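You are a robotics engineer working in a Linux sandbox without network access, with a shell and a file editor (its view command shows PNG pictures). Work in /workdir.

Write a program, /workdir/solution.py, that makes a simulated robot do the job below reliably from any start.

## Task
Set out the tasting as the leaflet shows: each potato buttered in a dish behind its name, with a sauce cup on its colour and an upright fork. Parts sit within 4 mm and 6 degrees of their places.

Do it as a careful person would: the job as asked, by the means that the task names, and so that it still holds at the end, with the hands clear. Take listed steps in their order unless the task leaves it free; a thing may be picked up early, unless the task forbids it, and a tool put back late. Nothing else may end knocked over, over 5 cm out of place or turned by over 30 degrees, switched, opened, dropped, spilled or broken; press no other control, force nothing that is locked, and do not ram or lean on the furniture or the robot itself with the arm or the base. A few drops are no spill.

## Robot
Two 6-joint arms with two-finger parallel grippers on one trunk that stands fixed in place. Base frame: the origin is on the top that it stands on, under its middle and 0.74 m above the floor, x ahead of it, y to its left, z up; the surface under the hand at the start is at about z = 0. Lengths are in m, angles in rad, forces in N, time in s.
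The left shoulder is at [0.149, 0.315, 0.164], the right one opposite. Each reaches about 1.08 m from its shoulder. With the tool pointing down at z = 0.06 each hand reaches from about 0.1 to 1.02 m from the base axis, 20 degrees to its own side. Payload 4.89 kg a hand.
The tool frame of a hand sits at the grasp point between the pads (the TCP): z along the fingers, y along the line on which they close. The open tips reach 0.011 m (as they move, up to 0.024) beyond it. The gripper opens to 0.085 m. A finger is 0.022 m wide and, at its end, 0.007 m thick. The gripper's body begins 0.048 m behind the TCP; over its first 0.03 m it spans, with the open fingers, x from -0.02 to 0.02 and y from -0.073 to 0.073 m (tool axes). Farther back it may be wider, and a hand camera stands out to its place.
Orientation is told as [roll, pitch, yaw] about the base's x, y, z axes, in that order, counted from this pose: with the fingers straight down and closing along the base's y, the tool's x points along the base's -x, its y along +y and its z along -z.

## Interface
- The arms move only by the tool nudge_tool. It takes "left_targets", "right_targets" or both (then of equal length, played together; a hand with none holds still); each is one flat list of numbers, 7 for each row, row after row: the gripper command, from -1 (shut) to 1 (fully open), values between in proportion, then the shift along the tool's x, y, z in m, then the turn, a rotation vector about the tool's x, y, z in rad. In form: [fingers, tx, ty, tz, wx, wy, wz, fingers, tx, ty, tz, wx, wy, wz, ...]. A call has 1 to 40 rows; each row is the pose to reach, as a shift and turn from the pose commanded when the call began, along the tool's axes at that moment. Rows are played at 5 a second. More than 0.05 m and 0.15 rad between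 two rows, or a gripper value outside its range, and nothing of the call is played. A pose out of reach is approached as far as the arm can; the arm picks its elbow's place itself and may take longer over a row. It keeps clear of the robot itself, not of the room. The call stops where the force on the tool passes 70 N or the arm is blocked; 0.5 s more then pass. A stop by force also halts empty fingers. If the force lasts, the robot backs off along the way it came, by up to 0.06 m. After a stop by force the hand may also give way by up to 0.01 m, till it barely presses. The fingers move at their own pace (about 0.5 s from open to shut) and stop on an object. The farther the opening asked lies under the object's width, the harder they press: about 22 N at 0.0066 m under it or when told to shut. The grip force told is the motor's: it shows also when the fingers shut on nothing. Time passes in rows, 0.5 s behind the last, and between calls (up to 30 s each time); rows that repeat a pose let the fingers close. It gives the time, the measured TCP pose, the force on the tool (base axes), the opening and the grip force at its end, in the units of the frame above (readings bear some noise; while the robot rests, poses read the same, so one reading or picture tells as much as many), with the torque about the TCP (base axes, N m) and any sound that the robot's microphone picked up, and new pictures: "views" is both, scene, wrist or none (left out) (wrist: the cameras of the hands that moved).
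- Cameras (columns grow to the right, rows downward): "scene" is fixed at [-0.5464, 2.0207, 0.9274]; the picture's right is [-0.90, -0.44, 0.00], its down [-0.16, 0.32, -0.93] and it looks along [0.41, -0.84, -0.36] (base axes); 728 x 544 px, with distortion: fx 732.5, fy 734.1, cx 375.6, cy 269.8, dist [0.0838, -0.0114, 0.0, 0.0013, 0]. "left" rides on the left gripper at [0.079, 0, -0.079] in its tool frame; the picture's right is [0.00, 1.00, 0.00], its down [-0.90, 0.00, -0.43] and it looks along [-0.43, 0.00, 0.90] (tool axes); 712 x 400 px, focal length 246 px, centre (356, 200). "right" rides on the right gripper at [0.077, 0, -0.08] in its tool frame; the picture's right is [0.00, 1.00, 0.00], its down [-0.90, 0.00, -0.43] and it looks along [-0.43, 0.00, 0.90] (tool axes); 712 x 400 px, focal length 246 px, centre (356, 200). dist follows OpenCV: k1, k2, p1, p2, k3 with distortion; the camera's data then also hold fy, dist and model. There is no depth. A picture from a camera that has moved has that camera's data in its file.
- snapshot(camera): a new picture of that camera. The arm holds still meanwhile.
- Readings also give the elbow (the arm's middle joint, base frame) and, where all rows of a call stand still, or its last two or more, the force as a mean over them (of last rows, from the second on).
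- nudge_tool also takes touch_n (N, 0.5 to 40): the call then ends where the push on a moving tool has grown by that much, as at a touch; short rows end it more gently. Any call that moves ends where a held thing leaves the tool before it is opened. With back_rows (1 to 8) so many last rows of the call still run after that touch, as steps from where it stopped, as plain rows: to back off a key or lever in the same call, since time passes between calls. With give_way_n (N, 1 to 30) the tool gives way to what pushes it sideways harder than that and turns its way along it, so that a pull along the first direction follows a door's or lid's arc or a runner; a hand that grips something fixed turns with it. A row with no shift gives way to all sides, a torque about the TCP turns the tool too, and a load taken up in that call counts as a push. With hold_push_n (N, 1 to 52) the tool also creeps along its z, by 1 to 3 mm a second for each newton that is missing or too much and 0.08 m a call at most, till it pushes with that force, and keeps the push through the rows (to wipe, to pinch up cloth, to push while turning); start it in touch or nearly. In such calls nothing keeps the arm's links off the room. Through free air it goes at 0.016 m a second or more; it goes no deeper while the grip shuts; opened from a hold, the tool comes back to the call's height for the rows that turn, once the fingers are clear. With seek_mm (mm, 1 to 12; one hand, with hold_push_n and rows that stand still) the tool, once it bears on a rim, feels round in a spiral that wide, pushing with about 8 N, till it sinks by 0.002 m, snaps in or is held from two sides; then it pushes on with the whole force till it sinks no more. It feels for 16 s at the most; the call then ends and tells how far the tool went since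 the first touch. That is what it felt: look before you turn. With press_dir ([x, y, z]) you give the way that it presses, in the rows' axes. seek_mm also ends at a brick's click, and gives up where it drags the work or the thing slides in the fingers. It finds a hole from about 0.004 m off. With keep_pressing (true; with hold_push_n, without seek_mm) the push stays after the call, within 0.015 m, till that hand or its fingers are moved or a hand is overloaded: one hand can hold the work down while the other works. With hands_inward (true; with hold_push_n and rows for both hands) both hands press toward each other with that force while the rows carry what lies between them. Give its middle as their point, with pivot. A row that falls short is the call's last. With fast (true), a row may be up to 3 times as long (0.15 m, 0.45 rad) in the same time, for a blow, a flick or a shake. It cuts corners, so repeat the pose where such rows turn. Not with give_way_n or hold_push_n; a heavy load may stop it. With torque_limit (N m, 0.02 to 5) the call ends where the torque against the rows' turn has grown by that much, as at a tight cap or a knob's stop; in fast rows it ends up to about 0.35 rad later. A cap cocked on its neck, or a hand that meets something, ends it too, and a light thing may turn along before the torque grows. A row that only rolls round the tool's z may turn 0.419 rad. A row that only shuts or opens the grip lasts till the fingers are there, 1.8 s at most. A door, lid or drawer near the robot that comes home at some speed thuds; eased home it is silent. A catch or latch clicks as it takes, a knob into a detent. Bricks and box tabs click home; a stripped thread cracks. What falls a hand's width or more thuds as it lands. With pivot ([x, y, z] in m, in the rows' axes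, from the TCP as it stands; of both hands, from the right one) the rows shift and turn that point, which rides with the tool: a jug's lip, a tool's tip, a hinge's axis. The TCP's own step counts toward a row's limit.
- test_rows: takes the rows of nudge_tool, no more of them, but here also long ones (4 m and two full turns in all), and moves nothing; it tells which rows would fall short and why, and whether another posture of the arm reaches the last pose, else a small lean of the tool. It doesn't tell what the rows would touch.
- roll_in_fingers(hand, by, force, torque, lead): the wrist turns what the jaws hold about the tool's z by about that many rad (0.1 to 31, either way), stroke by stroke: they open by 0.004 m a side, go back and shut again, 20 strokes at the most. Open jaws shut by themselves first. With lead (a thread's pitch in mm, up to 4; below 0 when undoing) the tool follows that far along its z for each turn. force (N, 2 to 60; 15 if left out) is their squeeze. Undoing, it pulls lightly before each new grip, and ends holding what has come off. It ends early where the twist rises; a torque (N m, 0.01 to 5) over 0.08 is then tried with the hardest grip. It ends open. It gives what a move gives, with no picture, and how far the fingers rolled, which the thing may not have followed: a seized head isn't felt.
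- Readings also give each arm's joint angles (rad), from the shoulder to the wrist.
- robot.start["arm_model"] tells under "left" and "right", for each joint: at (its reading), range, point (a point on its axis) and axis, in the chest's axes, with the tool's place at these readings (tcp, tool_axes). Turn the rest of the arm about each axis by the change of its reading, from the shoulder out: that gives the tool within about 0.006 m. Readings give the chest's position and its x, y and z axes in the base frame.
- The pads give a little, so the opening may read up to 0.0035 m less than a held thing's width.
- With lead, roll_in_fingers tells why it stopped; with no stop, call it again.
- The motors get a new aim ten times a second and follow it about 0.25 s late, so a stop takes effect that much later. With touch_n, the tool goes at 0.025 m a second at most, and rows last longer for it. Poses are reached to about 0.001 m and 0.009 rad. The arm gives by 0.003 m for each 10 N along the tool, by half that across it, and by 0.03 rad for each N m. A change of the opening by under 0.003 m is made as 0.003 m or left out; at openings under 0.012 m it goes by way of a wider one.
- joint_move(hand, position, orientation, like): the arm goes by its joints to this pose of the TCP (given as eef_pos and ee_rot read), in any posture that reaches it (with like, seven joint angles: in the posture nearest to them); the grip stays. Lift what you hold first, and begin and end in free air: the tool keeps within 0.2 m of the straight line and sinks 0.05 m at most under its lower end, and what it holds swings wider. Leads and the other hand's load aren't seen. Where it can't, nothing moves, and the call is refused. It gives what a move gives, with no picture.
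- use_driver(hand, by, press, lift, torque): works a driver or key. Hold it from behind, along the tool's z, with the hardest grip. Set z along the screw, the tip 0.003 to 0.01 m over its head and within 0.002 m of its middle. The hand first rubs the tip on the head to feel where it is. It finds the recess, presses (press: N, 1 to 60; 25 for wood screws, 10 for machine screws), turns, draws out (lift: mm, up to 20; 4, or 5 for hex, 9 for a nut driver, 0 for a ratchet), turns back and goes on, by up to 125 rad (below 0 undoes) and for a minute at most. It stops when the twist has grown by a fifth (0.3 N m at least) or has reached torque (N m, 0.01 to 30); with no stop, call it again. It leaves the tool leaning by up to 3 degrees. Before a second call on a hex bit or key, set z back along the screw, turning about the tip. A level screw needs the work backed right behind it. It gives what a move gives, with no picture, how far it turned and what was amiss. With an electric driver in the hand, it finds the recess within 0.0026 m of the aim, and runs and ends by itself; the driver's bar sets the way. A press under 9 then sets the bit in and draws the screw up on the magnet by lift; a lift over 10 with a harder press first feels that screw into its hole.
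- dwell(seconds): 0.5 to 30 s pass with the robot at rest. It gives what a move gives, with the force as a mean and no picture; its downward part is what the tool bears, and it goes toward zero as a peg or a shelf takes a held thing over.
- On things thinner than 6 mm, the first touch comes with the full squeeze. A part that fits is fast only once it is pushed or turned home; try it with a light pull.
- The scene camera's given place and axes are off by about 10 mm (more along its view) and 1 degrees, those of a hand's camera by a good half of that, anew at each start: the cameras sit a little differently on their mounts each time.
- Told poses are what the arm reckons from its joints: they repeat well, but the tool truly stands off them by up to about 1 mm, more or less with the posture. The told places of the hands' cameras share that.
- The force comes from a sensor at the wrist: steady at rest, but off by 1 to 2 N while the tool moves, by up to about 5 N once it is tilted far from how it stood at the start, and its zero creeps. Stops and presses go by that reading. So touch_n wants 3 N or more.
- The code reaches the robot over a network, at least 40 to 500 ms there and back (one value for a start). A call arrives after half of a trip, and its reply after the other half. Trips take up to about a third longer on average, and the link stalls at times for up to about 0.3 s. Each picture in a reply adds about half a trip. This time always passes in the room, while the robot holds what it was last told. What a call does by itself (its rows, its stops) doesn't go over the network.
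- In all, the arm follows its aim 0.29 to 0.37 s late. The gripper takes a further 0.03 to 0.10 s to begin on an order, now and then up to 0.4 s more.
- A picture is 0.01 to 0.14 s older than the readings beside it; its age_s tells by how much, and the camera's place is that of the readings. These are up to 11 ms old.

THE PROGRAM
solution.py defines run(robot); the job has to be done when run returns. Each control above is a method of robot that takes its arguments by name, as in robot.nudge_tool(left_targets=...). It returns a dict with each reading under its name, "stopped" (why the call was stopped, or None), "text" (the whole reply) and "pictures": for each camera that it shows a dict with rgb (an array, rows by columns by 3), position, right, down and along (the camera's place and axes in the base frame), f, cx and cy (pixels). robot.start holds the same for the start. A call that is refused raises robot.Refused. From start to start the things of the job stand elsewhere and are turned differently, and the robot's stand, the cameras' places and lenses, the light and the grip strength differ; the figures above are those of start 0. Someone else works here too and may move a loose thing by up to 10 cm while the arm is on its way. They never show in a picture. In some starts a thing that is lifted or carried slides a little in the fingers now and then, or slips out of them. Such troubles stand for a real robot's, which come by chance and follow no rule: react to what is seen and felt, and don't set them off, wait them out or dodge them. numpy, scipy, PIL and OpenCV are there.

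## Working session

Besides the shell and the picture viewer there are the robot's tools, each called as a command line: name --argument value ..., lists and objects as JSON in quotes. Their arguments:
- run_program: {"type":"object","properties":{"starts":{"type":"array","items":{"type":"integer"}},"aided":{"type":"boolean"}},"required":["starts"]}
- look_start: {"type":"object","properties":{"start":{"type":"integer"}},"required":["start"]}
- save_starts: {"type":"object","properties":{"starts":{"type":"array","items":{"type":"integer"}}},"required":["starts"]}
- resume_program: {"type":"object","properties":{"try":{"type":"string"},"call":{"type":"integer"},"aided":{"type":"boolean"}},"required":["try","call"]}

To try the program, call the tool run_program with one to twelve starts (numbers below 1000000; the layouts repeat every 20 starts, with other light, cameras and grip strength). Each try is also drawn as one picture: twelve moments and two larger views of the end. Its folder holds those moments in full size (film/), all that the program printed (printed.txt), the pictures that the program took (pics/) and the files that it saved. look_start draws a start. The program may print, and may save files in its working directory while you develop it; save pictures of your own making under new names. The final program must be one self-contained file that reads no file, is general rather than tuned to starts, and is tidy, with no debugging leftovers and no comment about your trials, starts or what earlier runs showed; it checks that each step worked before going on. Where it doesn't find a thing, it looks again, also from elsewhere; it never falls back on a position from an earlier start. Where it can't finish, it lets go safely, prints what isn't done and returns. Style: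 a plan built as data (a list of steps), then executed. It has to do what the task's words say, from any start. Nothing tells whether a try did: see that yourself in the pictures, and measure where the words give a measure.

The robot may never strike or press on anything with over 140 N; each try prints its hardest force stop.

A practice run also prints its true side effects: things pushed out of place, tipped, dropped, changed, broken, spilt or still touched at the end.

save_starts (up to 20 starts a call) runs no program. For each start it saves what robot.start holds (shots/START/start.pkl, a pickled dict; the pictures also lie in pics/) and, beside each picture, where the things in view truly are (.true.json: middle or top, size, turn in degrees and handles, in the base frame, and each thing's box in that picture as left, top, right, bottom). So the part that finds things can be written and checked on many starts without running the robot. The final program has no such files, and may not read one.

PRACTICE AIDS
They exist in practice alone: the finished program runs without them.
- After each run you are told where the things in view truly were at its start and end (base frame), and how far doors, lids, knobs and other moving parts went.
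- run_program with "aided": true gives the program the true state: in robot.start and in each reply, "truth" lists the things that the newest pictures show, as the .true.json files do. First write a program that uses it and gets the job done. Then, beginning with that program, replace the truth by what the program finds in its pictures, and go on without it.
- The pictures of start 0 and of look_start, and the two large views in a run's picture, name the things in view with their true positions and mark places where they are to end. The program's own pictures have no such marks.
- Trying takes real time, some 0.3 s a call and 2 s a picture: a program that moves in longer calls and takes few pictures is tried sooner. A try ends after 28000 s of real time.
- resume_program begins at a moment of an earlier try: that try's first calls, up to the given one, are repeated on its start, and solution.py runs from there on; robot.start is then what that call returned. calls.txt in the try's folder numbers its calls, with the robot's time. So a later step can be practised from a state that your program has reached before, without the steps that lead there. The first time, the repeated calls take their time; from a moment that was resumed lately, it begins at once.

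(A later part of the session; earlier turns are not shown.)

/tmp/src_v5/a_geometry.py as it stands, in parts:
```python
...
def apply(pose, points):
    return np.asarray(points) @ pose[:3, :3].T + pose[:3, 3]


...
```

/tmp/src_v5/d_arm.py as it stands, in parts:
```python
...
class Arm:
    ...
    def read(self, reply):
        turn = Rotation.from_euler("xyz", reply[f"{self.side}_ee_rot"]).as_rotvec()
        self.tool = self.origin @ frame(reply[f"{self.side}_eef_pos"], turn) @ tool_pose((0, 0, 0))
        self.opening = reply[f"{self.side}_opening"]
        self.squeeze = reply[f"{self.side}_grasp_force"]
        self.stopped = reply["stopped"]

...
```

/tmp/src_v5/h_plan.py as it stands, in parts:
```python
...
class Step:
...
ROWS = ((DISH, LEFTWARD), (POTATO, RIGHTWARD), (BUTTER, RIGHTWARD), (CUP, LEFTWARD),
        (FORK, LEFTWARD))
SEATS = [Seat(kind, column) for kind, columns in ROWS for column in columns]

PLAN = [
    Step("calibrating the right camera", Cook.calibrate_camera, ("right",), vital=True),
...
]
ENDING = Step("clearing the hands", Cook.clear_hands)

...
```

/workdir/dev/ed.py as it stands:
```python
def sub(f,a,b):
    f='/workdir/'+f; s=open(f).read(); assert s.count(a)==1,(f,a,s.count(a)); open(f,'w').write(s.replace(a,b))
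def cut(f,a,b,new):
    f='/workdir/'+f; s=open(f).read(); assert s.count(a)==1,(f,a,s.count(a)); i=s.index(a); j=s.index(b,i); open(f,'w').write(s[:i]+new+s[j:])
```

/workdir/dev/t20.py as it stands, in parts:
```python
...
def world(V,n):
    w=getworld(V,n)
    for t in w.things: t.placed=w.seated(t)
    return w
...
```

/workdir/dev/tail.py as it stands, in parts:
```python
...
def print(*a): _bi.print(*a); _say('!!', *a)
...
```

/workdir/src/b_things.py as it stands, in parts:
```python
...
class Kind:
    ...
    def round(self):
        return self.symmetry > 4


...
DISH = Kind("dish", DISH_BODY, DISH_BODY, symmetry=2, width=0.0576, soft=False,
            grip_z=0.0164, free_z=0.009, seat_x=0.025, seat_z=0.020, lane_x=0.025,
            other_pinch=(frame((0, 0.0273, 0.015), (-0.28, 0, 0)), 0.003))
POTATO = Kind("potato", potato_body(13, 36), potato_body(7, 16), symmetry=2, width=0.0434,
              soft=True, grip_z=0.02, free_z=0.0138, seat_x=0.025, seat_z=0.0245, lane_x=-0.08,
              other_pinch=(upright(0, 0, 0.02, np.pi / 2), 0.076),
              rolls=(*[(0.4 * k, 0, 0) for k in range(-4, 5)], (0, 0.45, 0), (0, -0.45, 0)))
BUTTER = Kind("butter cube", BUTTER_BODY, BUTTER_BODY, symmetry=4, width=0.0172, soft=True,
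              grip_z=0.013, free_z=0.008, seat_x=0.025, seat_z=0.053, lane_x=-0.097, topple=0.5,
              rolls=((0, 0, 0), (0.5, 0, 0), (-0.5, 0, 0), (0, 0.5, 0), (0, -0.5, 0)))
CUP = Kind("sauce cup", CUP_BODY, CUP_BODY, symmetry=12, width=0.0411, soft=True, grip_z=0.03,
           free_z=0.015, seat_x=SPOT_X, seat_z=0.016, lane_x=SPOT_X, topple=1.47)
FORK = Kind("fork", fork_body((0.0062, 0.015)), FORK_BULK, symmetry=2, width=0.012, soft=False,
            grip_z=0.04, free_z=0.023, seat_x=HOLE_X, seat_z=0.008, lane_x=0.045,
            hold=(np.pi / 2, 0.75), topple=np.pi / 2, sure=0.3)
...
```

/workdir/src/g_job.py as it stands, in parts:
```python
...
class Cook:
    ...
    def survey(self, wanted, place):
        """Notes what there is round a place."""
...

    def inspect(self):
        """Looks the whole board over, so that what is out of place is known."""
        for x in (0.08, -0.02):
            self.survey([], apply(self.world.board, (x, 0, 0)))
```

run_program --starts '[134,139,138,128,122,132]'

```text
start 134: the program ran to its end; ended at 1000 s after 505 calls; force stops 0; side effects: none; picture: runs/028_start134/film.png
truly, at the start (base frame, m): tasting board middle [0.343, 0.022, 0.012], turned -95.0 degrees; oval dish middle [0.248, 0.327, 0.013], turned -93.0 degrees; baked russet potato middle [0.426, -0.284, 0.021], turned 2.0 degrees; butter cube middle [0.271, -0.441, 0.013], turned -89.0 degrees; orange sauce cup middle [0.295, 0.494, 0.021], turned -95.0 degrees; tasting fork middle [0.214, -0.269, 0.055], turned -92.0 degrees; oval dish middle [0.256, 0.417, 0.013], turned -98.0 degrees; baked red potato middle [0.314, -0.279, 0.021], turned -5.0 degrees; butter cube middle [0.327, -0.443, 0.013], turned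 -96.0 degrees; white sauce cup middle [0.439, 0.481, 0.021], turned -95.0 degrees; tasting fork middle [0.213, -0.313, 0.055], turned -92.0 degrees; oval dish middle [0.384, 0.315, 0.013], turned -96.0 degrees; baked gold potato middle [0.423, -0.365, 0.021], turned 0.0 degrees; butter cube middle [0.383, -0.445, 0.013], turned -91.0 degrees; tasting fork middle [0.211, -0.357, 0.055], turned -92.0 degrees; oval dish middle [0.392, 0.405, 0.013], turned -93.0 degrees
truly, at the end (base frame, m): tasting board middle [0.343, 0.022, 0.012], turned -95.0 degrees; oval dish middle [0.364, -0.022, 0.029], turned -95.0 degrees; baked russet potato middle [0.379, 0.145, 0.042], turned -4.0 degrees; butter cube middle [0.371, 0.062, 0.062], turned -95.0 degrees; orange sauce cup middle [0.295, 0.153, 0.033], turned -99.0 degrees; tasting fork middle [0.428, -0.112, 0.055], turned -95.0 degrees; oval dish middle [0.379, 0.145, 0.029], turned -95.0 degrees; baked red potato middle [0.372, 0.062, 0.042], turned -4.0 degrees; butter cube middle [0.379, 0.146, 0.062], turned -95.0 degrees; white sauce cup middle [0.286, 0.069, 0.033], turned -100.0 degrees; tasting fork middle [0.435, -0.028, 0.055], turned -95.0 degrees; oval dish middle [0.357, -0.106, 0.029], turned -96.0 degrees; baked gold potato middle [0.365, -0.022, 0.042], turned -5.0 degrees; butter cube middle [0.364, -0.023, 0.062], turned -95.0 degrees; green sauce cup middle [0.279, -0.015, 0.033], turned -98.0 degrees; tasting fork middle [0.443, 0.055, 0.055], turned -95.0 degrees
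setting out the dish at PURPLE: the white dish is not between the fingers
The tasting is set out.

start 139: the program ran to its end; ended at 813 s after 478 calls; force stops 0; side effects: none; picture: runs/028_start139/film.png
truly, at the start (base frame, m): tasting board middle [0.335, 0.025, 0.012], turned -93.0 degrees; oval dish middle [0.263, 0.282, 0.013], turned -88.0 degrees; baked russet potato middle [0.445, -0.285, 0.021], turned -2.0 degrees; butter cube middle [0.279, -0.432, 0.013], turned -93.0 degrees; orange sauce cup middle [0.295, 0.452, 0.021], turned -90.0 degrees; tasting fork middle [0.234, -0.257, 0.055], turned -96.0 degrees; oval dish middle [0.263, 0.372, 0.013], turned -93.0 degrees; baked red potato middle [0.333, -0.274, 0.021], turned -9.0 degrees; butter cube middle [0.335, -0.438, 0.013], turned -100.0 degrees; white sauce cup middle [0.439, 0.452, 0.021], turned -90.0 degrees; tasting fork middle [0.23, -0.301, 0.055], turned -96.0 degrees; oval dish middle [0.399, 0.282, 0.013], turned -91.0 degrees; baked gold potato middle [0.436, -0.367, 0.021], turned -4.0 degrees; butter cube middle [0.391, -0.444, 0.013], turned -95.0 degrees; green sauce cup middle [0.223, 0.452, 0.021], turned -90.0 degrees; tasting fork middle [0.225, -0.345, 0.055], turned -96.0 degrees
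truly, at the end (base frame, m): tasting board middle [0.335, 0.025, 0.012], turned -93.0 degrees; oval dish middle [0.355, -0.102, 0.029], turned -92.0 degrees; baked russet potato middle [0.366, 0.149, 0.042], turned -2.0 degrees; butter cube middle [0.365, 0.149, 0.062], turned -93.0 degrees; orange sauce cup middle [0.281, 0.154, 0.033], turned -93.0 degrees; tasting fork middle [0.426, -0.106, 0.055], turned -93.0 degrees; oval dish middle [0.362, 0.066, 0.029], turned -92.0 degrees; baked red potato middle [0.362, 0.065, 0.042], turned -2.0 degrees; butter cube middle [0.361, 0.065, 0.062], turned -93.0 degrees; white sauce cup middle [0.277, 0.069, 0.033], turned -93.0 degrees; tasting fork middle [0.43, -0.022, 0.055], turned -93.0 degrees; oval dish middle [0.358, -0.018, 0.029], turned -93.0 degrees; baked gold potato middle [0.359, -0.018, 0.042], turned -4.0 degrees; butter cube middle [0.359, -0.019, 0.062], turned -93.0 degrees; green sauce cup middle [0.273, -0.015, 0.033], turned -93.0 degrees; tasting fork middle [0.434, 0.061, 0.055], turned -93.0 degrees
The tasting is set out.

start 138: the program ran to its end; ended at 1090 s after 627 calls; force stops 0; side effects: none; picture: runs/028_start138/film.png
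truly, at the start (base frame, m): tasting board middle [0.324, 0.118, 0.012], turned -90.0 degrees; oval dish middle [0.266, 0.424, 0.013], turned -86.0 degrees; baked russet potato middle [0.433, -0.174, 0.021], turned 2.0 degrees; butter cube middle [0.277, -0.331, 0.013], turned -89.0 degrees; orange sauce cup middle [0.292, 0.595, 0.021], turned -88.0 degrees; tasting fork middle [0.221, -0.16, 0.055], turned -92.0 degrees; oval dish middle [0.263, 0.513, 0.013], turned -91.0 degrees; baked red potato middle [0.321, -0.17, 0.021], turned -5.0 degrees; butter cube middle [0.333, -0.333, 0.013], turned -96.0 degrees; white sauce cup middle [0.436, 0.6, 0.021], turned -88.0 degrees; tasting fork middle [0.219, -0.204, 0.055], turned -92.0 degrees; oval dish middle [0.402, 0.428, 0.013], turned -89.0 degrees; baked gold potato middle [0.43, -0.256, 0.021], turned 0.0 degrees; butter cube middle [0.389, -0.335, 0.013], turned -91.0 degrees; green sauce cup middle [0.22, 0.592, 0.021], turned -88.0 degrees; tasting fork middle [0.218, -0.248, 0.055], turned -92.0 degrees
truly, at the end (base frame, m): tasting board middle [0.324, 0.118, 0.012], turned -90.0 degrees; oval dish middle [0.349, -0.008, 0.029], turned -90.0 degrees; baked russet potato middle [0.348, 0.243, 0.042], turned 179.0 degrees; butter cube middle [0.347, 0.243, 0.062], turned -90.0 degrees; orange sauce cup middle [0.262, 0.244, 0.033], turned -89.0 degrees; tasting fork middle [0.421, -0.008, 0.055], turned -90.0 degrees; oval dish middle [0.348, 0.16, 0.029], turned -90.0 degrees; baked red potato middle [0.349, 0.16, 0.042], turned 1.0 degrees; white sauce cup middle [0.263, 0.16, 0.033], turned -87.0 degrees; tasting fork middle [0.421, 0.076, 0.055], turned -90.0 degrees; oval dish middle [0.349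, 0.075, 0.029], turned -89.0 degrees; baked gold potato middle [0.35, 0.076, 0.042], turned 0.0 degrees; butter cube middle [0.348, 0.075, 0.062], turned -90.0 degrees; green sauce cup middle [0.263, 0.076, 0.033], turned -88.0 degrees; tasting fork middle [0.421, 0.16, 0.055], turned -90.0 degrees; oval dish middle [0.349, 0.245, 0.029], turned -89.0 degrees
setting out the dish at PURPLE: the white dish slipped out of the fingers
setting out the potato at RUSSET: the russet potato is not where it was
The tasting is set out.

start 128: the program ran to its end; ended at 866 s after 484 calls; force stops 0; side effects: none; picture: runs/028_start128/film.png
truly, at the start (base frame, m): tasting board middle [0.327, 0.012, 0.012], turned -89.0 degrees; oval dish middle [0.283, 0.328, 0.013], turned -90.0 degrees; baked russet potato middle [0.432, -0.271, 0.021], turned 4.0 degrees; butter cube middle [0.283, -0.434, 0.013], turned -87.0 degrees; orange sauce cup middle [0.322, 0.497, 0.021], turned -92.0 degrees; tasting fork middle [0.22, -0.264, 0.055], turned -90.0 degrees; oval dish middle [0.287, 0.418, 0.013], turned -95.0 degrees; baked red potato middle [0.32, -0.271, 0.021], turned -3.0 degrees; butter cube middle [0.339, -0.434, 0.013], turned -94.0 degrees; white sauce cup middle [0.466, 0.491, 0.021], turned -92.0 degrees; tasting fork middle [0.22, -0.308, 0.055], turned -90.0 degrees; oval dish middle [0.419, 0.323, 0.013], turned -93.0 degrees; baked gold potato middle [0.433, -0.353, 0.021], turned 2.0 degrees; butter cube middle [0.395, -0.434, 0.013], turned -89.0 degrees; green sauce cup middle [0.251, 0.5, 0.021], turned -92.0 degrees; tasting fork middle [0.22, -0.352, 0.055], turned -90.0 degrees
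truly, at the end (base frame, m): tasting board middle [0.327, 0.012, 0.012], turned -89.0 degrees; oval dish middle [0.355, -0.113, 0.029], turned -89.0 degrees; baked russet potato middle [0.349, 0.139, 0.042], turned 1.0 degrees; butter cube middle [0.351, 0.056, 0.062], turned -89.0 degrees; orange sauce cup middle [0.265, 0.137, 0.033], turned -90.0 degrees; tasting fork middle [0.427, -0.112, 0.055], turned -89.0 degrees; oval dish middle [0.351, 0.055, 0.029], turned -89.0 degrees; baked red potato middle [0.351, 0.054, 0.042], turned 2.0 degrees; butter cube middle [0.348, 0.14, 0.062], turned -89.0 degrees; white sauce cup middle [0.266, 0.054, 0.033], turned -90.0 degrees; tasting fork middle [0.424, -0.027, 0.055], turned -88.0 degrees; oval dish middle [0.353, -0.029, 0.029], turned -89.0 degrees; baked gold potato middle [0.354, -0.029, 0.042], turned 1.0 degrees; butter cube middle [0.353, -0.028, 0.062], turned -88.0 degrees; green sauce cup middle [0.268, -0.031, 0.033], turned -92.0 degrees; tasting fork middle [0.422, 0.056, 0.055], turned -88.0 degrees
The tasting is set out.

start 122: the program ran to its end; ended at 901 s after 517 calls; force stops 0; side effects: none; picture: runs/028_start122/film.png
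truly, at the start (base frame, m): tasting board middle [0.351, 0.015, 0.012], turned -88.0 degrees; oval dish middle [0.263, 0.282, 0.013], turned -88.0 degrees; baked russet potato middle [0.413, -0.283, 0.021], turned 2.0 degrees; butter cube middle [0.258, -0.439, 0.013], turned -89.0 degrees; orange sauce cup middle [0.295, 0.452, 0.021], turned -90.0 degrees; tasting fork middle [0.202, -0.268, 0.055], turned -92.0 degrees; oval dish middle [0.263, 0.372, 0.013], turned -93.0 degrees; baked red potato middle [0.301, -0.278, 0.021], turned -5.0 degrees; butter cube middle [0.313, -0.442, 0.013], turned -96.0 degrees; white sauce cup middle [0.439, 0.452, 0.021], turned -90.0 degrees; tasting fork middle [0.2, -0.312, 0.055], turned -92.0 degrees; oval dish middle [0.399, 0.282, 0.013], turned -91.0 degrees; baked gold potato middle [0.41, -0.365, 0.021], turned 0.0 degrees; butter cube middle [0.369, -0.444, 0.013], turned -91.0 degrees; green sauce cup middle [0.223, 0.452, 0.021], turned -90.0 degrees; tasting fork middle [0.198, -0.356, 0.055], turned -92.0 degrees
truly, at the end (base frame, m): tasting board middle [0.351, 0.015, 0.012], turned -88.0 degrees; oval dish middle [0.378, -0.025, 0.029], turned -88.0 degrees; baked russet potato middle [0.37, 0.142, 0.042], turned 2.0 degrees; butter cube middle [0.377, -0.025, 0.062], turned -87.0 degrees; orange sauce cup middle [0.286, 0.139, 0.033], turned -88.0 degrees; tasting fork middle [0.453, -0.107, 0.055], turned -87.0 degrees; oval dish middle [0.371, 0.142, 0.029], turned -87.0 degrees; baked red potato middle [0.374, 0.058, 0.042], turned 2.0 degrees; butter cube middle [0.37, 0.143, 0.062], turned -87.0 degrees; white sauce cup middle [0.29, 0.055, 0.033], turned -87.0 degrees; tasting fork middle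 [0.45, -0.023, 0.055], turned -88.0 degrees; oval dish middle [0.381, -0.11, 0.029], turned -88.0 degrees; baked gold potato middle [0.378, -0.026, 0.042], turned 2.0 degrees; green sauce cup middle [0.292, -0.029, 0.033], turned -89.0 degrees; tasting fork middle [0.447, 0.061, 0.055], turned -88.0 degrees; oval dish middle [0.375, 0.058, 0.029], turned -88.0 degrees
setting out the butter cube at PURPLE: the yellow butter cube is not between the fingers
The tasting is set out.

start 132: the program ran to its end; ended at 903 s after 508 calls; force stops 0; side effects: none; picture: runs/028_start132/film.png
truly, at the start (base frame, m): tasting board middle [0.32, 0.029, 0.012], turned -91.0 degrees; oval dish middle [0.263, 0.282, 0.013], turned -88.0 degrees; baked russet potato middle [0.413, -0.284, 0.021], turned 3.0 degrees; butter cube middle [0.261, -0.444, 0.013], turned -88.0 degrees; orange sauce cup middle [0.295, 0.452, 0.021], turned -90.0 degrees; tasting fork middle [0.201, -0.274, 0.055], turned -91.0 degrees; oval dish middle [0.263, 0.372, 0.013], turned -93.0 degrees; baked red potato middle [0.301, -0.282, 0.021], turned -4.0 degrees; butter cube middle [0.317, -0.445, 0.013], turned -95.0 degrees; white sauce cup middle [0.439, 0.452, 0.021], turned -90.0 degrees; tasting fork middle [0.2, -0.318, 0.055], turned -91.0 degrees; oval dish middle [0.399, 0.282, 0.013], turned -91.0 degrees; baked gold potato middle [0.412, -0.366, 0.021], turned 1.0 degrees; butter cube middle [0.373, -0.446, 0.013], turned -90.0 degrees; green sauce cup middle [0.223, 0.452, 0.021], turned -90.0 degrees; tasting fork middle [0.199, -0.362, 0.055], turned -91.0 degrees
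truly, at the end (base frame, m): tasting board middle [0.32, 0.029, 0.012], turned -91.0 degrees; oval dish middle [0.342, -0.098, 0.029], turned -91.0 degrees; baked russet potato middle [0.346, 0.154, 0.042], turned -1.0 degrees; butter cube middle [0.345, 0.07, 0.062], turned -91.0 degrees; orange sauce cup middle [0.263, 0.157, 0.033], turned -91.0 degrees; tasting fork middle [0.414, -0.098, 0.055], turned -91.0 degrees; oval dish middle [0.345, 0.071, 0.029], turned -90.0 degrees; baked red potato middle [0.345, 0.07, 0.042], turned -1.0 degrees; butter cube middle [0.346, 0.154, 0.062], turned -91.0 degrees; white sauce cup middle [0.261, 0.072, 0.033], turned -92.0 degrees; tasting fork middle [0.416, -0.014, 0.055], turned -91.0 degrees; oval dish middle [0.344, -0.013, 0.029], turned -90.0 degrees; baked gold potato middle [0.345, -0.013, 0.042], turned -2.0 degrees; butter cube middle [0.345, -0.014, 0.062], turned -91.0 degrees; green sauce cup middle [0.258, -0.011, 0.033], turned -91.0 degrees; tasting fork middle [0.417, 0.07, 0.055], turned -91.0 degrees
The tasting is set out.
```

```bash
cd /workdir; grep FINAL runs/028*/out.txt | cut -d/ -f2- ; sed -n '/== setting out the potato at RUSSET/,/== setting out the potato at RED/p' runs/028_start138/out.txt | grep -v "view\|track the \(white\|red\|gold\|purple\|yellow\|brown\)" | cut -c1-190; grep -h "grasp\|==" runs/028_start138/out.txt | grep -B1 grasp | grep -v "^--" | cut -c1-130
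```

```text
028_start122/out.txt:FINAL d0:0.7/1.0 d2:1.0/0.4 d1:1.0/0.0 d3:0.2/0.2 p0:0.8/1.4 p1:0.6/0.4 p2:0.5/0.4 p3:2.2/1.3 b0:1.4/0.9 b2:1.0/0.5 b3:0.4/0.3 b1:0.7/0.2 s3:0.2/0.0 s2:0.4/0.0 s1:0.7/0.0 s0:0.8/0.0 f3:1.3/0.0 f0:0.6/0.0 f1:1.0/0.0 f2:0.4/0.0
028_start128/out.txt:FINAL d0:0.4/0.1 d2:1.4/0.2 d3:1.4/2.1 d1:0.1/2.2 p0:1.0/1.2 p1:0.5/0.5 p2:1.4/0.8 p3:2.1/0.5 b3:1.6/0.8 b2:1.6/0.1 b0:1.6/0.5 b1:1.2/0.0 s3:0.8/0.0 s2:0.6/0.0 s1:1.0/0.0 s0:1.2/0.0 f3:0.9/0.0 f2:0.3/0.0 f0:0.5/0.0 f1:0.1/0.0
028_start132/out.txt:FINAL d1:0.5/0.9 d3:0.5/0.4 d0:0.2/0.0 d2:0.3/1.1 p0:0.8/0.7 p1:0.4/0.3 p2:1.1/0.5 p3:1.6/0.3 b0:1.3/0.2 b1:0.5/0.5 b2:1.4/0.5 b3:0.5/0.0 s3:0.7/0.0 s2:0.6/0.0 s1:0.7/0.0 s0:1.4/0.0 f2:0.6/0.0 f0:0.2/0.0 f3:0.6/0.0 f1:0.3/0.0
028_start134/out.txt:FINAL d0:0.2/0.3 d2:1.1/0.8 d1:1.2/0.8 d3:1.7/1.9 p0:1.2/0.7 p1:0.7/1.0 p2:0.9/0.1 p3:1.6/0.2 b1:0.5/0.5 b0:1.4/0.9 b2:0.6/0.1 b3:2.5/0.2 s3:0.9/0.0 s2:0.6/0.0 s1:0.6/0.0 s0:1.2/0.0 f3:0.4/0.0 f2:0.3/0.0 f1:0.4/0.0 f0:0.7/0.0
028_start138/out.txt:FINAL d3:0.8/0.8 d0:2.4/1.0 d1:0.3/0.6 d2:0.6/0.5 p0:0.8/0.8 p1:1.1/0.3 p2:1.2/1.0 p3:0.8/0.1 b1:0.9/0.1 b2:0.8/0.3 b0:1.0/0.1 b3:0.9/0.3 s3:0.6/0.0 s2:0.9/0.0 s1:0.8/0.0 s0:1.1/0.0 f3:0.8/0.0 f1:0.8/0.0 f2:0.3/0.0 f0:0.5/0.0
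028_start139/out.txt:FINAL d3:0.3/0.1 d2:0.8/0.3 d0:0.7/0.0 d1:0.5/0.4 p0:0.5/0.5 p1:0.4/0.6 p2:0.9/1.4 p3:0.8/1.1 b2:1.5/0.1 b0:1.3/0.5 b1:1.2/0.5 b3:0.5/0.4 s3:1.3/0.0 s2:1.2/0.0 s1:0.9/0.0 s0:0.5/0.0 f3:0.8/0.0 f2:0.5/0.0 f0:0.5/0.0 f1:1.0/0.0
== setting out the potato at RUSSET
   #149 t264.9 l n18 [356.6 681.6 279.3] [-0.002, -0.004, 0.007] ask 85.0 op 84.9/0.1 F[-0.5, -0.4, -0.3] 
   test right hand would fall short: row 9, 10 (row 9: the arm would meet the other arm; short by 0.011 m and 0.0 rad; another posture of the arm re
  grasp right cost 0.16 tilt 0.30 side -0 goal 0 w 0.0434 open 0.0594 0.5s
   #155 t270.4 r n14 [ 438.8 -174.9  102.1] [-0.002, 0.3, 0.023] ask 59.4 op 59.1/0.1 F[-0.3, 0.8, 0.8] 
  track the russet potato LOST [0.05, 0.06] moved [0. 0. 0.]  
!! setting out the potato at RUSSET: the russet potato is not where it was
   #158 t273.7 r n8 [ 423.9 -245.4  188.5] [0.0, -0.061, 0.003] ask 85.0 op 85.1/0.1 F[-0.3, 0.4, -0.7] 
   #161 t276.3 r n6 [ 474.6 -173.9  183.9] [0.0, 0.238, 0.004] ask 85.0 op 85.1/0.1 F[-0.6, 0.8, 0.4] 
   #164 t279.0 r n6 [ 423.5 -105.   189.7] [0.002, -0.061, -0.005] ask 85.0 op 85.1/0.1 F[0.2, -0.6, -0.4] 
  cand the russet potato 10.1s 0.93@41,-20 0.89@41,-20 0.48@46,1 0.47@46,0 0.46@46,3 0.46@46,-1 0.41@31,-10 0.40@46,4 0.40@41,1 0.36@33,-10
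  found the russet potato [ 405.5 -204.5    4. ] yaw -0.6 lean 0.0 
   #167 t293.3 r n8 [ 413.4 -274.1  188.7] [-0.003, 0.033, -0.002] ask 85.0 op 85.1/0.1 F[0.2, 0.2, -0.2] 
   #170 t296.0 r n6 [ 462.  -204.7  179.2] [0.002, 0.338, 0.0] ask 85.0 op 85.1/0.0 F[0.0, 0.0, 0.4] 
   #173 t298.7 r n6 [ 411.5 -134.5  188.8] [0.0, 0.033, 0.0] ask 85.0 op 85.1/0.1 F[-0.1, -0.3, -0.3] 
   test right hand would fall short: row 9, 10, 11 (row 9: the arm would meet the other arm; short by 0.04 m and 0.0 rad; another posture of the arm
   test right hand would fall short: row 11, 12, 13 (row 11: the arm would meet the other arm; short by 0.047 m and 0.0 rad; another posture of the 
   test right hand would fall short: row 9, 10, 11 (row 9: the arm would meet the other arm; short by 0.047 m and 0.0 rad; another posture of the ar
   test right hand would fall short: row 11, 12, 13 (row 11: the arm would meet the other arm; short by 0.04 m and 0.0 rad; another posture of the a
   test right hand would fall short: row 9, 10, 11 (row 9: the arm would meet the other arm; short by 0.057 m and 0.0 rad; another posture of the ar
   test right hand would fall short: row 11, 12 (row 11: the arm would meet the other arm; short by 0.028 m and 0.0 rad; another posture of the arm 
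   test right hand would fall short: row 9, 10 (row 9: the arm would meet the other arm; short by 0.024 m and 0.0 rad; another posture of the arm re
   test right hand would fall short: row 11, 12, 13 (row 11: the arm would meet the other arm; short by 0.059 m and 0.0 rad; another posture of the 
   test right hand would fall short: row 9, 10 (row 9: the arm would meet the other arm; short by 0.028 m and 0.0 rad; another posture of the arm re
   test right hand would fall short: row 11, 12, 13 (row 11: the arm would meet the other arm; short by 0.057 m and 0.0 rad; another posture of the 
   test right hand would fall short: row 9, 10, 11 (row 9: the arm would meet the other arm; short by 0.059 m and 0.0 rad; another posture of the ar
   test right hand would fall short: row 11, 12 (row 11: the arm would meet the other arm; short by 0.024 m and 0.0 rad; another posture of the arm 
   test right hand would fall short: row 9, 10, 11 (row 9: the arm would meet the other arm; short by 0.04 m and 0.0 rad; another posture of the arm
   test right hand would fall short: row 11, 12, 13 (row 11: the arm would meet the other arm; short by 0.047 m and 0.0 rad; another posture of the 
   test right hand would fall short: row 9, 10, 11 (row 9: the arm would meet the other arm; short by 0.047 m and 0.0 rad; another posture of the ar
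   test right hand would fall short: row 11, 12, 13 (row 11: the arm would meet the other arm; short by 0.04 m and 0.0 rad; another posture of the a
  grasp right cost 2.39 tilt 0.60 side 180 goal 180 w 0.0434 open 0.0484 4.4s
   #210 t320.7 r n32 [ 393.2 -204.6  102.4] [-0.002, 0.6, 3.133] ask 48.4 op 48.1/0.0 F[0.1, -1.4, -0.4] 
  track the russet potato ok [0.86, 0.86] moved [-0. -0.  0.]  
   #212 t326.1 r n20 [ 393.2 -204.3   41.9] [-0.002, 0.6, 3.133] ask 48.4 op 48.1/0.0 F[0.4, -0.8, -0.8] 
  track the russet potato ok [0.88, 0.88] moved [-0.2 -0.1  0. ]  
   #214 t327.9 r n2 [ 392.8 -205.    43. ] [0.003, 0.597, -3.121] ask 48.4 op 48.1/0.1 F[1.0, -0.9, -1.2] 
   #215 t329.6 r n1 [ 392.9 -205.    42.9] [0.003, 0.597, -3.122] ask 44.5 op 45.3/0.0 F[1.0, -1.2, -1.2] 
   #216 t330.7 r n1 [ 392.8 -204.9   43. ] [0.003, 0.597, -3.122] ask 43.2 op 42.3/0.0 F[0.7, -0.4, -0.9] 
   #217 t332.0 r n1 [ 392.8 -204.9   42.9] [0.003, 0.597, -3.122] ask 47.7 op 48.3/0.0 F[0.6, -1.0, -0.9] 
   #218 t333.7 r n1 [ 392.8 -204.9   42.9] [0.003, 0.597, -3.122] ask 44.2 op 44.4/0.0 F[0.9, -0.8, -1.2] 
   #219 t335.4 r n1 [ 392.8 -204.8   42.9] [0.003, 0.597, -3.122] ask 42.3 op 42.1/0.8 F[0.8, -0.9, -0.8] 
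   #220 t336.4 r n1 [ 392.8 -204.9   42.8] [0.003, 0.597, -3.122] ask 47.4 op 48.1/0.0 F[0.6, -1.1, -1.0] 
   #221 t338.1 r n1 [ 392.8 -204.9   42.8] [0.003, 0.597, -3.121] ask 43.9 op 43.9/0.1 F[0.7, -0.9, -1.2] 
   #222 t339.8 r n1 [ 392.8 -204.8   42.8] [0.003, 0.597, -3.122] ask 41.8 op 41.6/0.9 F[0.7, -0.9, -0.8] 
   #223 t341.1 r n1 [ 392.7 -204.8   42.7] [0.003, 0.597, -3.121] ask 47.1 op 47.6/0.0 F[0.7, -1.0, -1.0] 
   #224 t342.1 r n1 [ 392.7 -204.8   42.7] [0.003, 0.597, -3.121] ask 43.6 op 43.7/0.0 F[0.5, -1.0, -1.0] 
   #225 t343.2 r n1 [ 392.7 -204.8   42.7] [0.003, 0.597, -3.122] ask 41.6 op 41.6/2.1 F[0.8, -1.1, -0.9] 
   #226 t346.1 r n9 [ 392.7 -204.7   86.4] [0.003, 0.599, -3.131] ask 41.6 op 41.6/1.8 F[0.7, -0.9, -1.8] 
   #227 t354.9 r n40 [255.4 175.   86.6] [0.003, 0.602, 0.012] ask 41.6 op 41.6/1.8 F[-0.1, 0.2, -0.4] 
   #228 t358.0 r n11 [360.5 242.1  89.5] [0.0, 0.595, 0.002] ask 41.6 op 41.6/1.7 F[-1.2, 0.6, -0.5] 
  hold unmoved 0.69 [0.76, 0.75, 0.72, 0.72, 0.72, 0.69, 0.46, 0.76, 0.76, 0.58] slid [-0.1  0.3 -0. ] [ 0.1  0.  -0.2] 
  boardfit n 106 0.98 [-0.  -0.1]
   #230 t359.9 r n3 [360.5 244.1  77.6] [0.005, 0.602, 0.014] ask 41.6 op 41.6/1.9 F[-0.6, 0.4, 0.0] 
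   #231 t364.0 r n16 [360.6 243.4  63.6] [0.005, 0.602, 0.012] ask 41.6 op 41.6/2.4 F[-1.0, 0.3, 1.1] 
   #232 t365.3 r n1 [360.6 243.4  63.5] [0.005, 0.602, 0.012] ask 49.4 op 49.7/0.0 F[-0.2, 0.8, 0.7] 
   #233 t367.1 r n5 [360.8 243.4 123.1] [0.005, 0.602, 0.012] ask 49.4 op 49.7/0.1 F[-0.7, 0.7, 0.6] 
  track the russet potato ok [0.95, 0.95, 0.58, 0.95, 0.98, 0.95, 0.98, 0.95, 0.97, 0.95, 0.57, 0.93, 0.94, 0.71, 0.95, 0.98, 0.95, 0.98, 0.95, 0.97, 0.94, 0.71, 0.92, 0.94] moved [ 0.2 -0.6
== setting out the potato at RED
== setting out the dish at PURPLE
  grasp left cost 0.17 tilt 0.30 side -0 goal 0 w 0.0576 open 0.0736 0.2s
  grasp left cost 0.70 tilt 0.15 side -0 goal 0 w 0.0576 open 0.0736 0.1s
== setting out the dish at GOLD
  grasp left cost 0.00 tilt 0.15 side -0 goal 0 w 0.0576 open 0.0736 0.2s
== setting out the dish at RED
  grasp left cost 0.01 tilt 0.15 side -0 goal 0 w 0.0576 open 0.0736 0.2s
== setting out the dish at RUSSET
  grasp left cost 0.02 tilt 0.15 side -0 goal 0 w 0.0576 open 0.0736 0.2s
== setting out the potato at RUSSET
  grasp right cost 0.16 tilt 0.30 side -0 goal 0 w 0.0434 open 0.0594 0.5s
  grasp right cost 2.39 tilt 0.60 side 180 goal 180 w 0.0434 open 0.0484 4.4s
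== setting out the potato at RED
  grasp right cost 0.03 tilt 0.15 side -0 goal 0 w 0.0434 open 0.0594 0.2s
== setting out the potato at GOLD
  grasp right cost 0.00 tilt 0.15 side -0 goal 0 w 0.0434 open 0.0594 0.2s
== setting out the potato at PURPLE
  grasp right cost 0.01 tilt 0.15 side -0 goal 0 w 0.0576 open 0.0736 0.0s
  grasp right cost 0.04 tilt 0.15 side -0 goal 0 w 0.0434 open 0.0594 0.3s
== setting out the butter cube at RUSSET
  grasp right cost 0.66 tilt 0.45 side -0 goal 0 w 0.0172 open 0.0332 3.5s
== setting out the butter cube at RED
  grasp right cost 0.03 tilt 0.15 side -0 goal 0 w 0.0172 open 0.0332 0.5s
== setting out the butter cube at GOLD
  grasp right cost 0.00 tilt 0.15 side -0 goal 0 w 0.0172 open 0.0332 0.3s
== setting out the butter cube at PURPLE
  grasp right cost 0.02 tilt 0.15 side -0 goal 0 w 0.0172 open 0.0332 0.3s
== setting out the sauce cup at PURPLE
  grasp left cost 0.01 tilt 0.15 side -0 goal 0 w 0.0411 open 0.0571 0.5s
== setting out the sauce cup at GOLD
  grasp left cost 0.00 tilt 0.15 side -0 goal 0 w 0.0411 open 0.0571 0.6s
== setting out the sauce cup at RED
  grasp left cost 0.00 tilt 0.15 side -0 goal 0 w 0.0411 open 0.0571 0.4s
== setting out the sauce cup at RUSSET
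  grasp left cost 0.01 tilt 0.15 side -0 goal 0 w 0.0411 open 0.0571 0.3s
== setting out the fork at PURPLE
  grasp right cost 0.01 tilt 0.75 side 90 goal 0 w 0.0120 open 0.0280 0.4s
== setting out the fork at GOLD
  grasp right cost 0.01 tilt 0.75 side 90 goal 0 w 0.0120 open 0.0280 0.3s
== setting out the fork at RED
  grasp right cost 0.01 tilt 0.75 side 90 goal 0 w 0.0120 open 0.0280 0.4s
== setting out the fork at RUSSET
  grasp right cost 0.16 tilt 0.60 side 90 goal 0 w 0.0120 open 0.0280 1.2s
```

View /workdir/runs/028_start138/film.png

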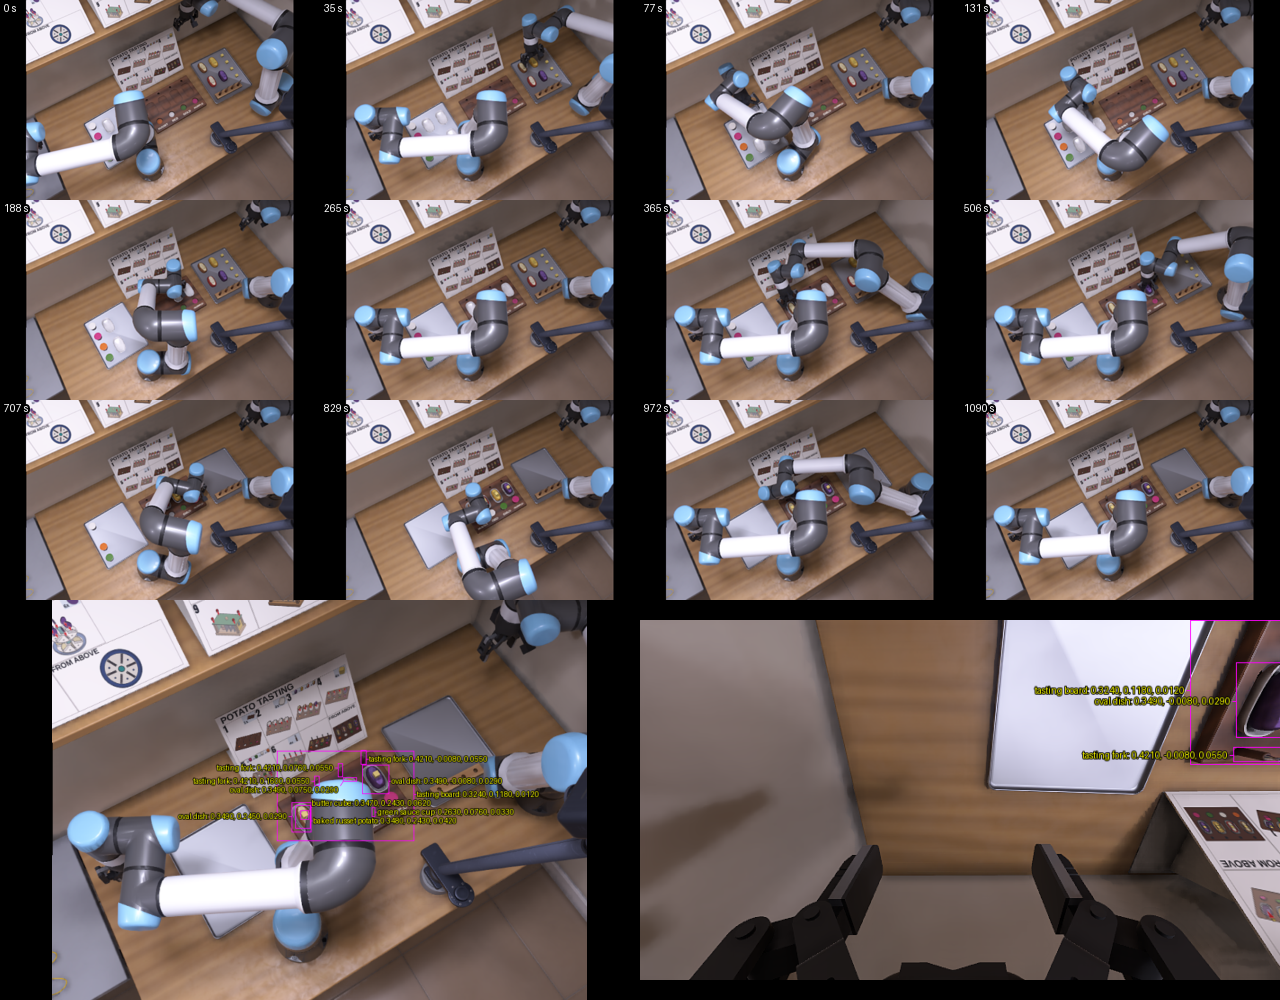

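```bash
cd /workdir; sed -n '/== setting out the dish at PURPLE/,/== setting out the butter cube at RUSSET/p' runs/028_start138/out.txt | grep "==\|!!\|dish.*SEAT\|found\|grasp" | cut -c1-150; sed -n '/== setting out the potato at PURPLE/,/== setting out the butter cube at RUSSET/p' runs/028_start138/out.txt | head -9| cut -c1-150; echo; cat runs/02[78]*/out.txt | grep "SEAT" | python -c "
import sys,re,collections
import numpy as np
D=collections.defaultdict(list)
for l in sys.stdin:
    m=re.search(r'track the \w+ (\w+).* ok .*SEAT ([\d.]+)mm ([\d.]+)deg',l)
    if m: D[m[1]].append((float(m[2]),float(m[3])))
for k,v in D.items():
    v=np.array(v); print(k,len(v),np.quantile(v,[.5,.9,.99,1],axis=0).T.round(1).tolist(),((v[:,0]>3.6)|(v[:,1]>5.4)).sum())
"; cat runs/028*/out.txt runs/027_start1{15,16,17,20,29}/out.txt | grep LOST | cut -c1-120
```

```text
== setting out the dish at PURPLE
  grasp left cost 0.17 tilt 0.30 side -0 goal 0 w 0.0576 open 0.0736 0.2s
!! setting out the dish at PURPLE: the white dish slipped out of the fingers
  found the white dish [305.2 362.3   4.6] yaw 2.7 lean 13.2 
  grasp left cost 0.70 tilt 0.15 side -0 goal 0 w 0.0576 open 0.0736 0.1s
  track the white dish ok [0.74, 0.76] moved [-1.4  2.4  0. ] SEAT 2.7mm 2.3deg 
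== setting out the dish at GOLD
  grasp left cost 0.00 tilt 0.15 side -0 goal 0 w 0.0576 open 0.0736 0.2s
  track the white dish ok [0.91, 0.91] moved [-0.1 -0.3  0. ] SEAT 0.3mm 0.2deg 
== setting out the dish at RED
  grasp left cost 0.01 tilt 0.15 side -0 goal 0 w 0.0576 open 0.0736 0.2s
  track the white dish ok [0.92, 0.92] moved [-0.8  0.4  0. ] SEAT 0.9mm 0.5deg 
== setting out the dish at RUSSET
  grasp left cost 0.02 tilt 0.15 side -0 goal 0 w 0.0576 open 0.0736 0.2s
  track the white dish ok [0.89, 0.89] moved [1.1 1.1 0. ] SEAT 1.5mm 0.3deg 
== setting out the potato at RUSSET
  grasp right cost 0.16 tilt 0.30 side -0 goal 0 w 0.0434 open 0.0594 0.5s
!! setting out the potato at RUSSET: the russet potato is not where it was
  track the white dish ok [0.79, 0.8, 0.8, 0.77] moved [-1.7  1.4  0. ] SEAT 4.9mm 2.1deg 
  track the white dish ok [0.78, 0.59, 0.78, 0.78] moved [0.9 0.3 0. ] SEAT 0.8mm 0.0deg 
  found the russet potato [ 405.5 -204.5    4. ] yaw -0.6 lean 0.0 
  grasp right cost 2.39 tilt 0.60 side 180 goal 180 w 0.0434 open 0.0484 4.4s
== setting out the potato at RED
  grasp right cost 0.03 tilt 0.15 side -0 goal 0 w 0.0434 open 0.0594 0.2s
== setting out the potato at GOLD
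  grasp right cost 0.00 tilt 0.15 side -0 goal 0 w 0.0434 open 0.0594 0.2s
== setting out the potato at PURPLE
  grasp right cost 0.01 tilt 0.15 side -0 goal 0 w 0.0576 open 0.0736 0.0s
  track the white dish ok [0.83, 0.83] moved [-0.4 -0.3  0. ] SEAT 4.9mm 1.4deg 
  track the white dish ok [0.72, 0.73] moved [0.4 0.1 0. ] SEAT 4.7mm 0.8deg 
  track the white dish ok [0.96, 0.96] moved [-0.7  0.5  0. ] SEAT 0.8mm 0.8deg 
  grasp right cost 0.04 tilt 0.15 side -0 goal 0 w 0.0434 open 0.0594 0.3s
== setting out the butter cube at RUSSET
== setting out the potato at PURPLE
  grasp right cost 0.01 tilt 0.15 side -0 goal 0 w 0.0576 open 0.0736 0.0s
   #285 t453.5 r n6 [348.9  -5.6 110. ] [0.002, 0.148, -0.024] ask 73.6 op 74.1/0.1 F[-0.5, 0.2, 0.4] 
  view 56
  track the white dish ok [0.83, 0.83] moved [-0.4 -0.3  0. ] SEAT 4.9mm 1.4deg 
   #287 t458.9 r n20 [347.6  -5.1  50.2] [0.002, 0.148, -0.024] ask 73.6 op 74.1/0.2 F[-0.1, -0.2, -0.2] 
  view 57
  track the white dish ok [0.72, 0.73] moved [0.4 0.1 0. ] SEAT 4.7mm 0.8deg 
   #289 t460.7 r n2 [348.8  -5.5  50.5] [-0.007, 0.154, -0.007] ask 73.6 op 74.1/0.0 F[-0.4, -0.1, 0.1] 

dish 244 [[0.7, 1.4, 3.8, 4.9], [0.5, 1.4, 2.9, 4.2]] 3
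potato 222 [[0.8, 1.6, 4.5, 6.3], [0.4, 1.2, 1.7, 4.5]] 4
butter 182 [[0.9, 1.4, 2.0, 2.5], [0.4, 0.9, 1.3, 1.3]] 0
sauce 139 [[0.7, 1.2, 1.4, 1.6], [0.0, 0.0, 0.0, 0.0]] 0
fork 186 [[0.6, 1.1, 1.8, 2.5], [0.0, 0.0, 0.0, 0.0]] 0
  track the yellow butter cube LOST [0.0, 0.0] moved [0. 0. 0.]  
  track the white dish LOST [0.1, 0.14] moved [0. 0. 0.]  
  track the russet potato LOST [0.05, 0.06] moved [0. 0. 0.]  
  track the white dish LOST [0.11, 0.29] moved [0. 0. 0.]  
```

```bash
cd /workdir; grep -n "SEAT \([3-9]\|[1-9][0-9]\)\.[0-9]mm\|mm \([4-9]\|[1-9][0-9]\)\.[0-9]deg" runs/02[3578]*/out.txt | sed 's/ok \[.*\] moved/moved/' | cut -c6-150; for f in runs/02[78]*/out.txt; do sed -n '/== checking the board/,$p' $f | grep -B1 "grasp\|!!.*putting" | grep -v "^--" | head -6| cut -c1-150 | sed "s|^|${f:5:12} |"; done
```

```text
023_start104/out.txt:578:  track the brown fork moved [-0.4 -0.4  0. ] SEAT 0.6mm 6.9deg 
023_start104/out.txt:582:  track the brown fork moved [-0.8  1.2  0. ] SEAT 1.4mm 6.9deg 
023_start104/out.txt:585:  track the brown fork moved [ 1.4 -1.4  0. ] SEAT 0.8mm 6.9deg 
025_start109/out.txt:293:  track the purple potato moved [ 2.5 -1.6  8.4] SEAT 8.7mm 26.3deg 
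027_start114/out.txt:977:  track the white dish moved [-0.  -0.6  0. ] SEAT 1.0mm 4.2deg 
027_start114/out.txt:1006:  track the white dish moved [-0.  -0.1  0. ] SEAT 1.1mm 4.1deg 
027_start115/out.txt:297:  track the purple potato moved [-0.5  2.2  0. ] SEAT 2.2mm 4.5deg 
027_start119/out.txt:3188:  track the gold potato moved [ 2.8 -0.1  0. ] SEAT 3.3mm 0.9deg 
027_start119/out.txt:3945:  track the gold potato moved [-0.1  0.2  0. ] SEAT 3.2mm 0.4deg 
027_start119/out.txt:4702:  track the gold potato moved [ 0.3 -0.   0. ] SEAT 3.6mm 0.3deg 
027_start119/out.txt:5458:  track the gold potato moved [-0.3  0.1  0. ] SEAT 3.3mm 0.2deg 
027_start119/out.txt:6215:  track the gold potato moved [ 3.  -0.1  0. ] SEAT 6.2mm 1.2deg 
027_start119/out.txt:6970:  track the gold potato moved [ 0.1 -0.1  0. ] SEAT 6.3mm 1.5deg 
027_start119/out.txt:7739:  track the gold potato moved [-1.8 -0.   0. ] SEAT 4.5mm 0.5deg 
027_start119/out.txt:7742:  track the gold potato moved [-0.2  0.1  0. ] SEAT 4.3mm 0.4deg 
028_start138/out.txt:203:  track the white dish moved [-1.7  1.4  0. ] SEAT 4.9mm 2.1deg 
028_start138/out.txt:332:  track the white dish moved [-0.4 -0.3  0. ] SEAT 4.9mm 1.4deg 
028_start138/out.txt:335:  track the white dish moved [0.4 0.1 0. ] SEAT 4.7mm 0.8deg 
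027_start114   cand the russet potato 3.0s 0.38@34,-21 0.36@34,-20 0.36@33,-20 0.35@33,-20
027_start114 !! putting right the potato at RUSSET: not found: the russet potato
027_start114   cand the russet potato 2.8s 0.39@34,-20 0.38@34,-21 0.37@34,-21 0.35@34,-21 0.35@33,-21
027_start114 !! putting right the butter cube at RUSSET: not found: the russet potato
027_start119    #8410 t4415.1 r n7 [198.   -7.2  69.4] [-0.023, 1.224, -0.021] ask 85.0 op 85.3/0.1 F[4.4, 2.0, 26.9] 
027_start119 !! putting right the potato at RUSSET: the right arm did not get there: fell short
027_start119    #8412 t4417.2 r n6 [172.2 -79.3 105.9] [0.016, 1.075, 0.01] ask 85.0 op 85.3/0.1 F[-0.3, 1.8, 1.0] 
027_start119 !! putting right the potato at RUSSET: the right arm did not get there: fell short
027_start119    #8417 t4421.4 r n7 [198.1  -7.2  69.5] [-0.014, 1.22, -0.023] ask 85.0 op 85.3/0.1 F[5.3, -0.3, 27.8] 
027_start119 !! putting right the potato at RUSSET: the right arm did not get there: fell short
```

```bash
cd /workdir; python - <<'E'
exec(open('dev/ed.py').read())
sub('src/g_job.py','''    def inspect(self):
        """Looks the whole board over, so that what is out of place is known."""
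        for x in (0.08, -0.02):
            self.survey([], apply(self.world.board, (x, 0, 0)))
''','''    def inspect(self, x):
        """Looks along the board at this depth, so that what is out of place is known."""
        self.survey([], apply(self.world.board, (x, 0, 0)))
''')
cut('src/h_plan.py','PLAN = [','ENDING =','''
def row_steps(kind):
    """The steps that set out one row, look it over and put right what is off."""
    row = [seat for seat in SEATS if seat.kind is kind]
    return [*[Step(f"setting out {seat}", Cook.set_out, (seat,)) for seat in row],
            Step(f"checking the {kind.name} row", Cook.inspect, (kind.seat_x,)),
            *[Step(f"putting right {seat}", Cook.set_out, (seat,)) for seat in row]]


PLAN = [
    Step("calibrating the right camera", Cook.calibrate_camera, ("right",), vital=True),
    Step("surveying the right pan", Cook.survey_pan, (-0.37, (POTATO, BUTTER, FORK))),
    Step("calibrating the left camera", Cook.calibrate_camera, ("left",), vital=True),
    Step("surveying the left pan", Cook.survey_pan, (0.35, (DISH, CUP))),
    *[step for kind, _ in ROWS for step in row_steps(kind)],
    Step("checking the whole board", Cook.inspect, (-0.02,)),
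    *[Step(f"putting right {seat}", Cook.set_out, (seat,)) for seat in SEATS],
]
''')
E
sed -n 10,42p src/h_plan.py; ./build.sh dev
```

```text
# The leaflet's order. Each row is filled so that little is carried over what is in place.
LEFTWARD, RIGHTWARD = (3, 2, 1, 0), (0, 1, 2, 3)
ROWS = ((DISH, LEFTWARD), (POTATO, RIGHTWARD), (BUTTER, RIGHTWARD), (CUP, LEFTWARD),
        (FORK, LEFTWARD))
SEATS = [Seat(kind, column) for kind, columns in ROWS for column in columns]


def row_steps(kind):
    """The steps that set out one row, look it over and put right what is off."""
    row = [seat for seat in SEATS if seat.kind is kind]
    return [*[Step(f"setting out {seat}", Cook.set_out, (seat,)) for seat in row],
            Step(f"checking the {kind.name} row", Cook.inspect, (kind.seat_x,)),
            *[Step(f"putting right {seat}", Cook.set_out, (seat,)) for seat in row]]


PLAN = [
    Step("calibrating the right camera", Cook.calibrate_camera, ("right",), vital=True),
    Step("surveying the right pan", Cook.survey_pan, (-0.37, (POTATO, BUTTER, FORK))),
    Step("calibrating the left camera", Cook.calibrate_camera, ("left",), vital=True),
    Step("surveying the left pan", Cook.survey_pan, (0.35, (DISH, CUP))),
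    *[step for kind, _ in ROWS for step in row_steps(kind)],
    Step("checking the whole board", Cook.inspect, (-0.02,)),
    *[Step(f"putting right {seat}", Cook.set_out, (seat,)) for seat in SEATS],
]
ENDING = Step("clearing the hands", Cook.clear_hands)


def perform(cook, step):
    """Tries a step till it works; tells whether it did."""
    for _ in range(TRIES):
        try:
1768 solution.py
```

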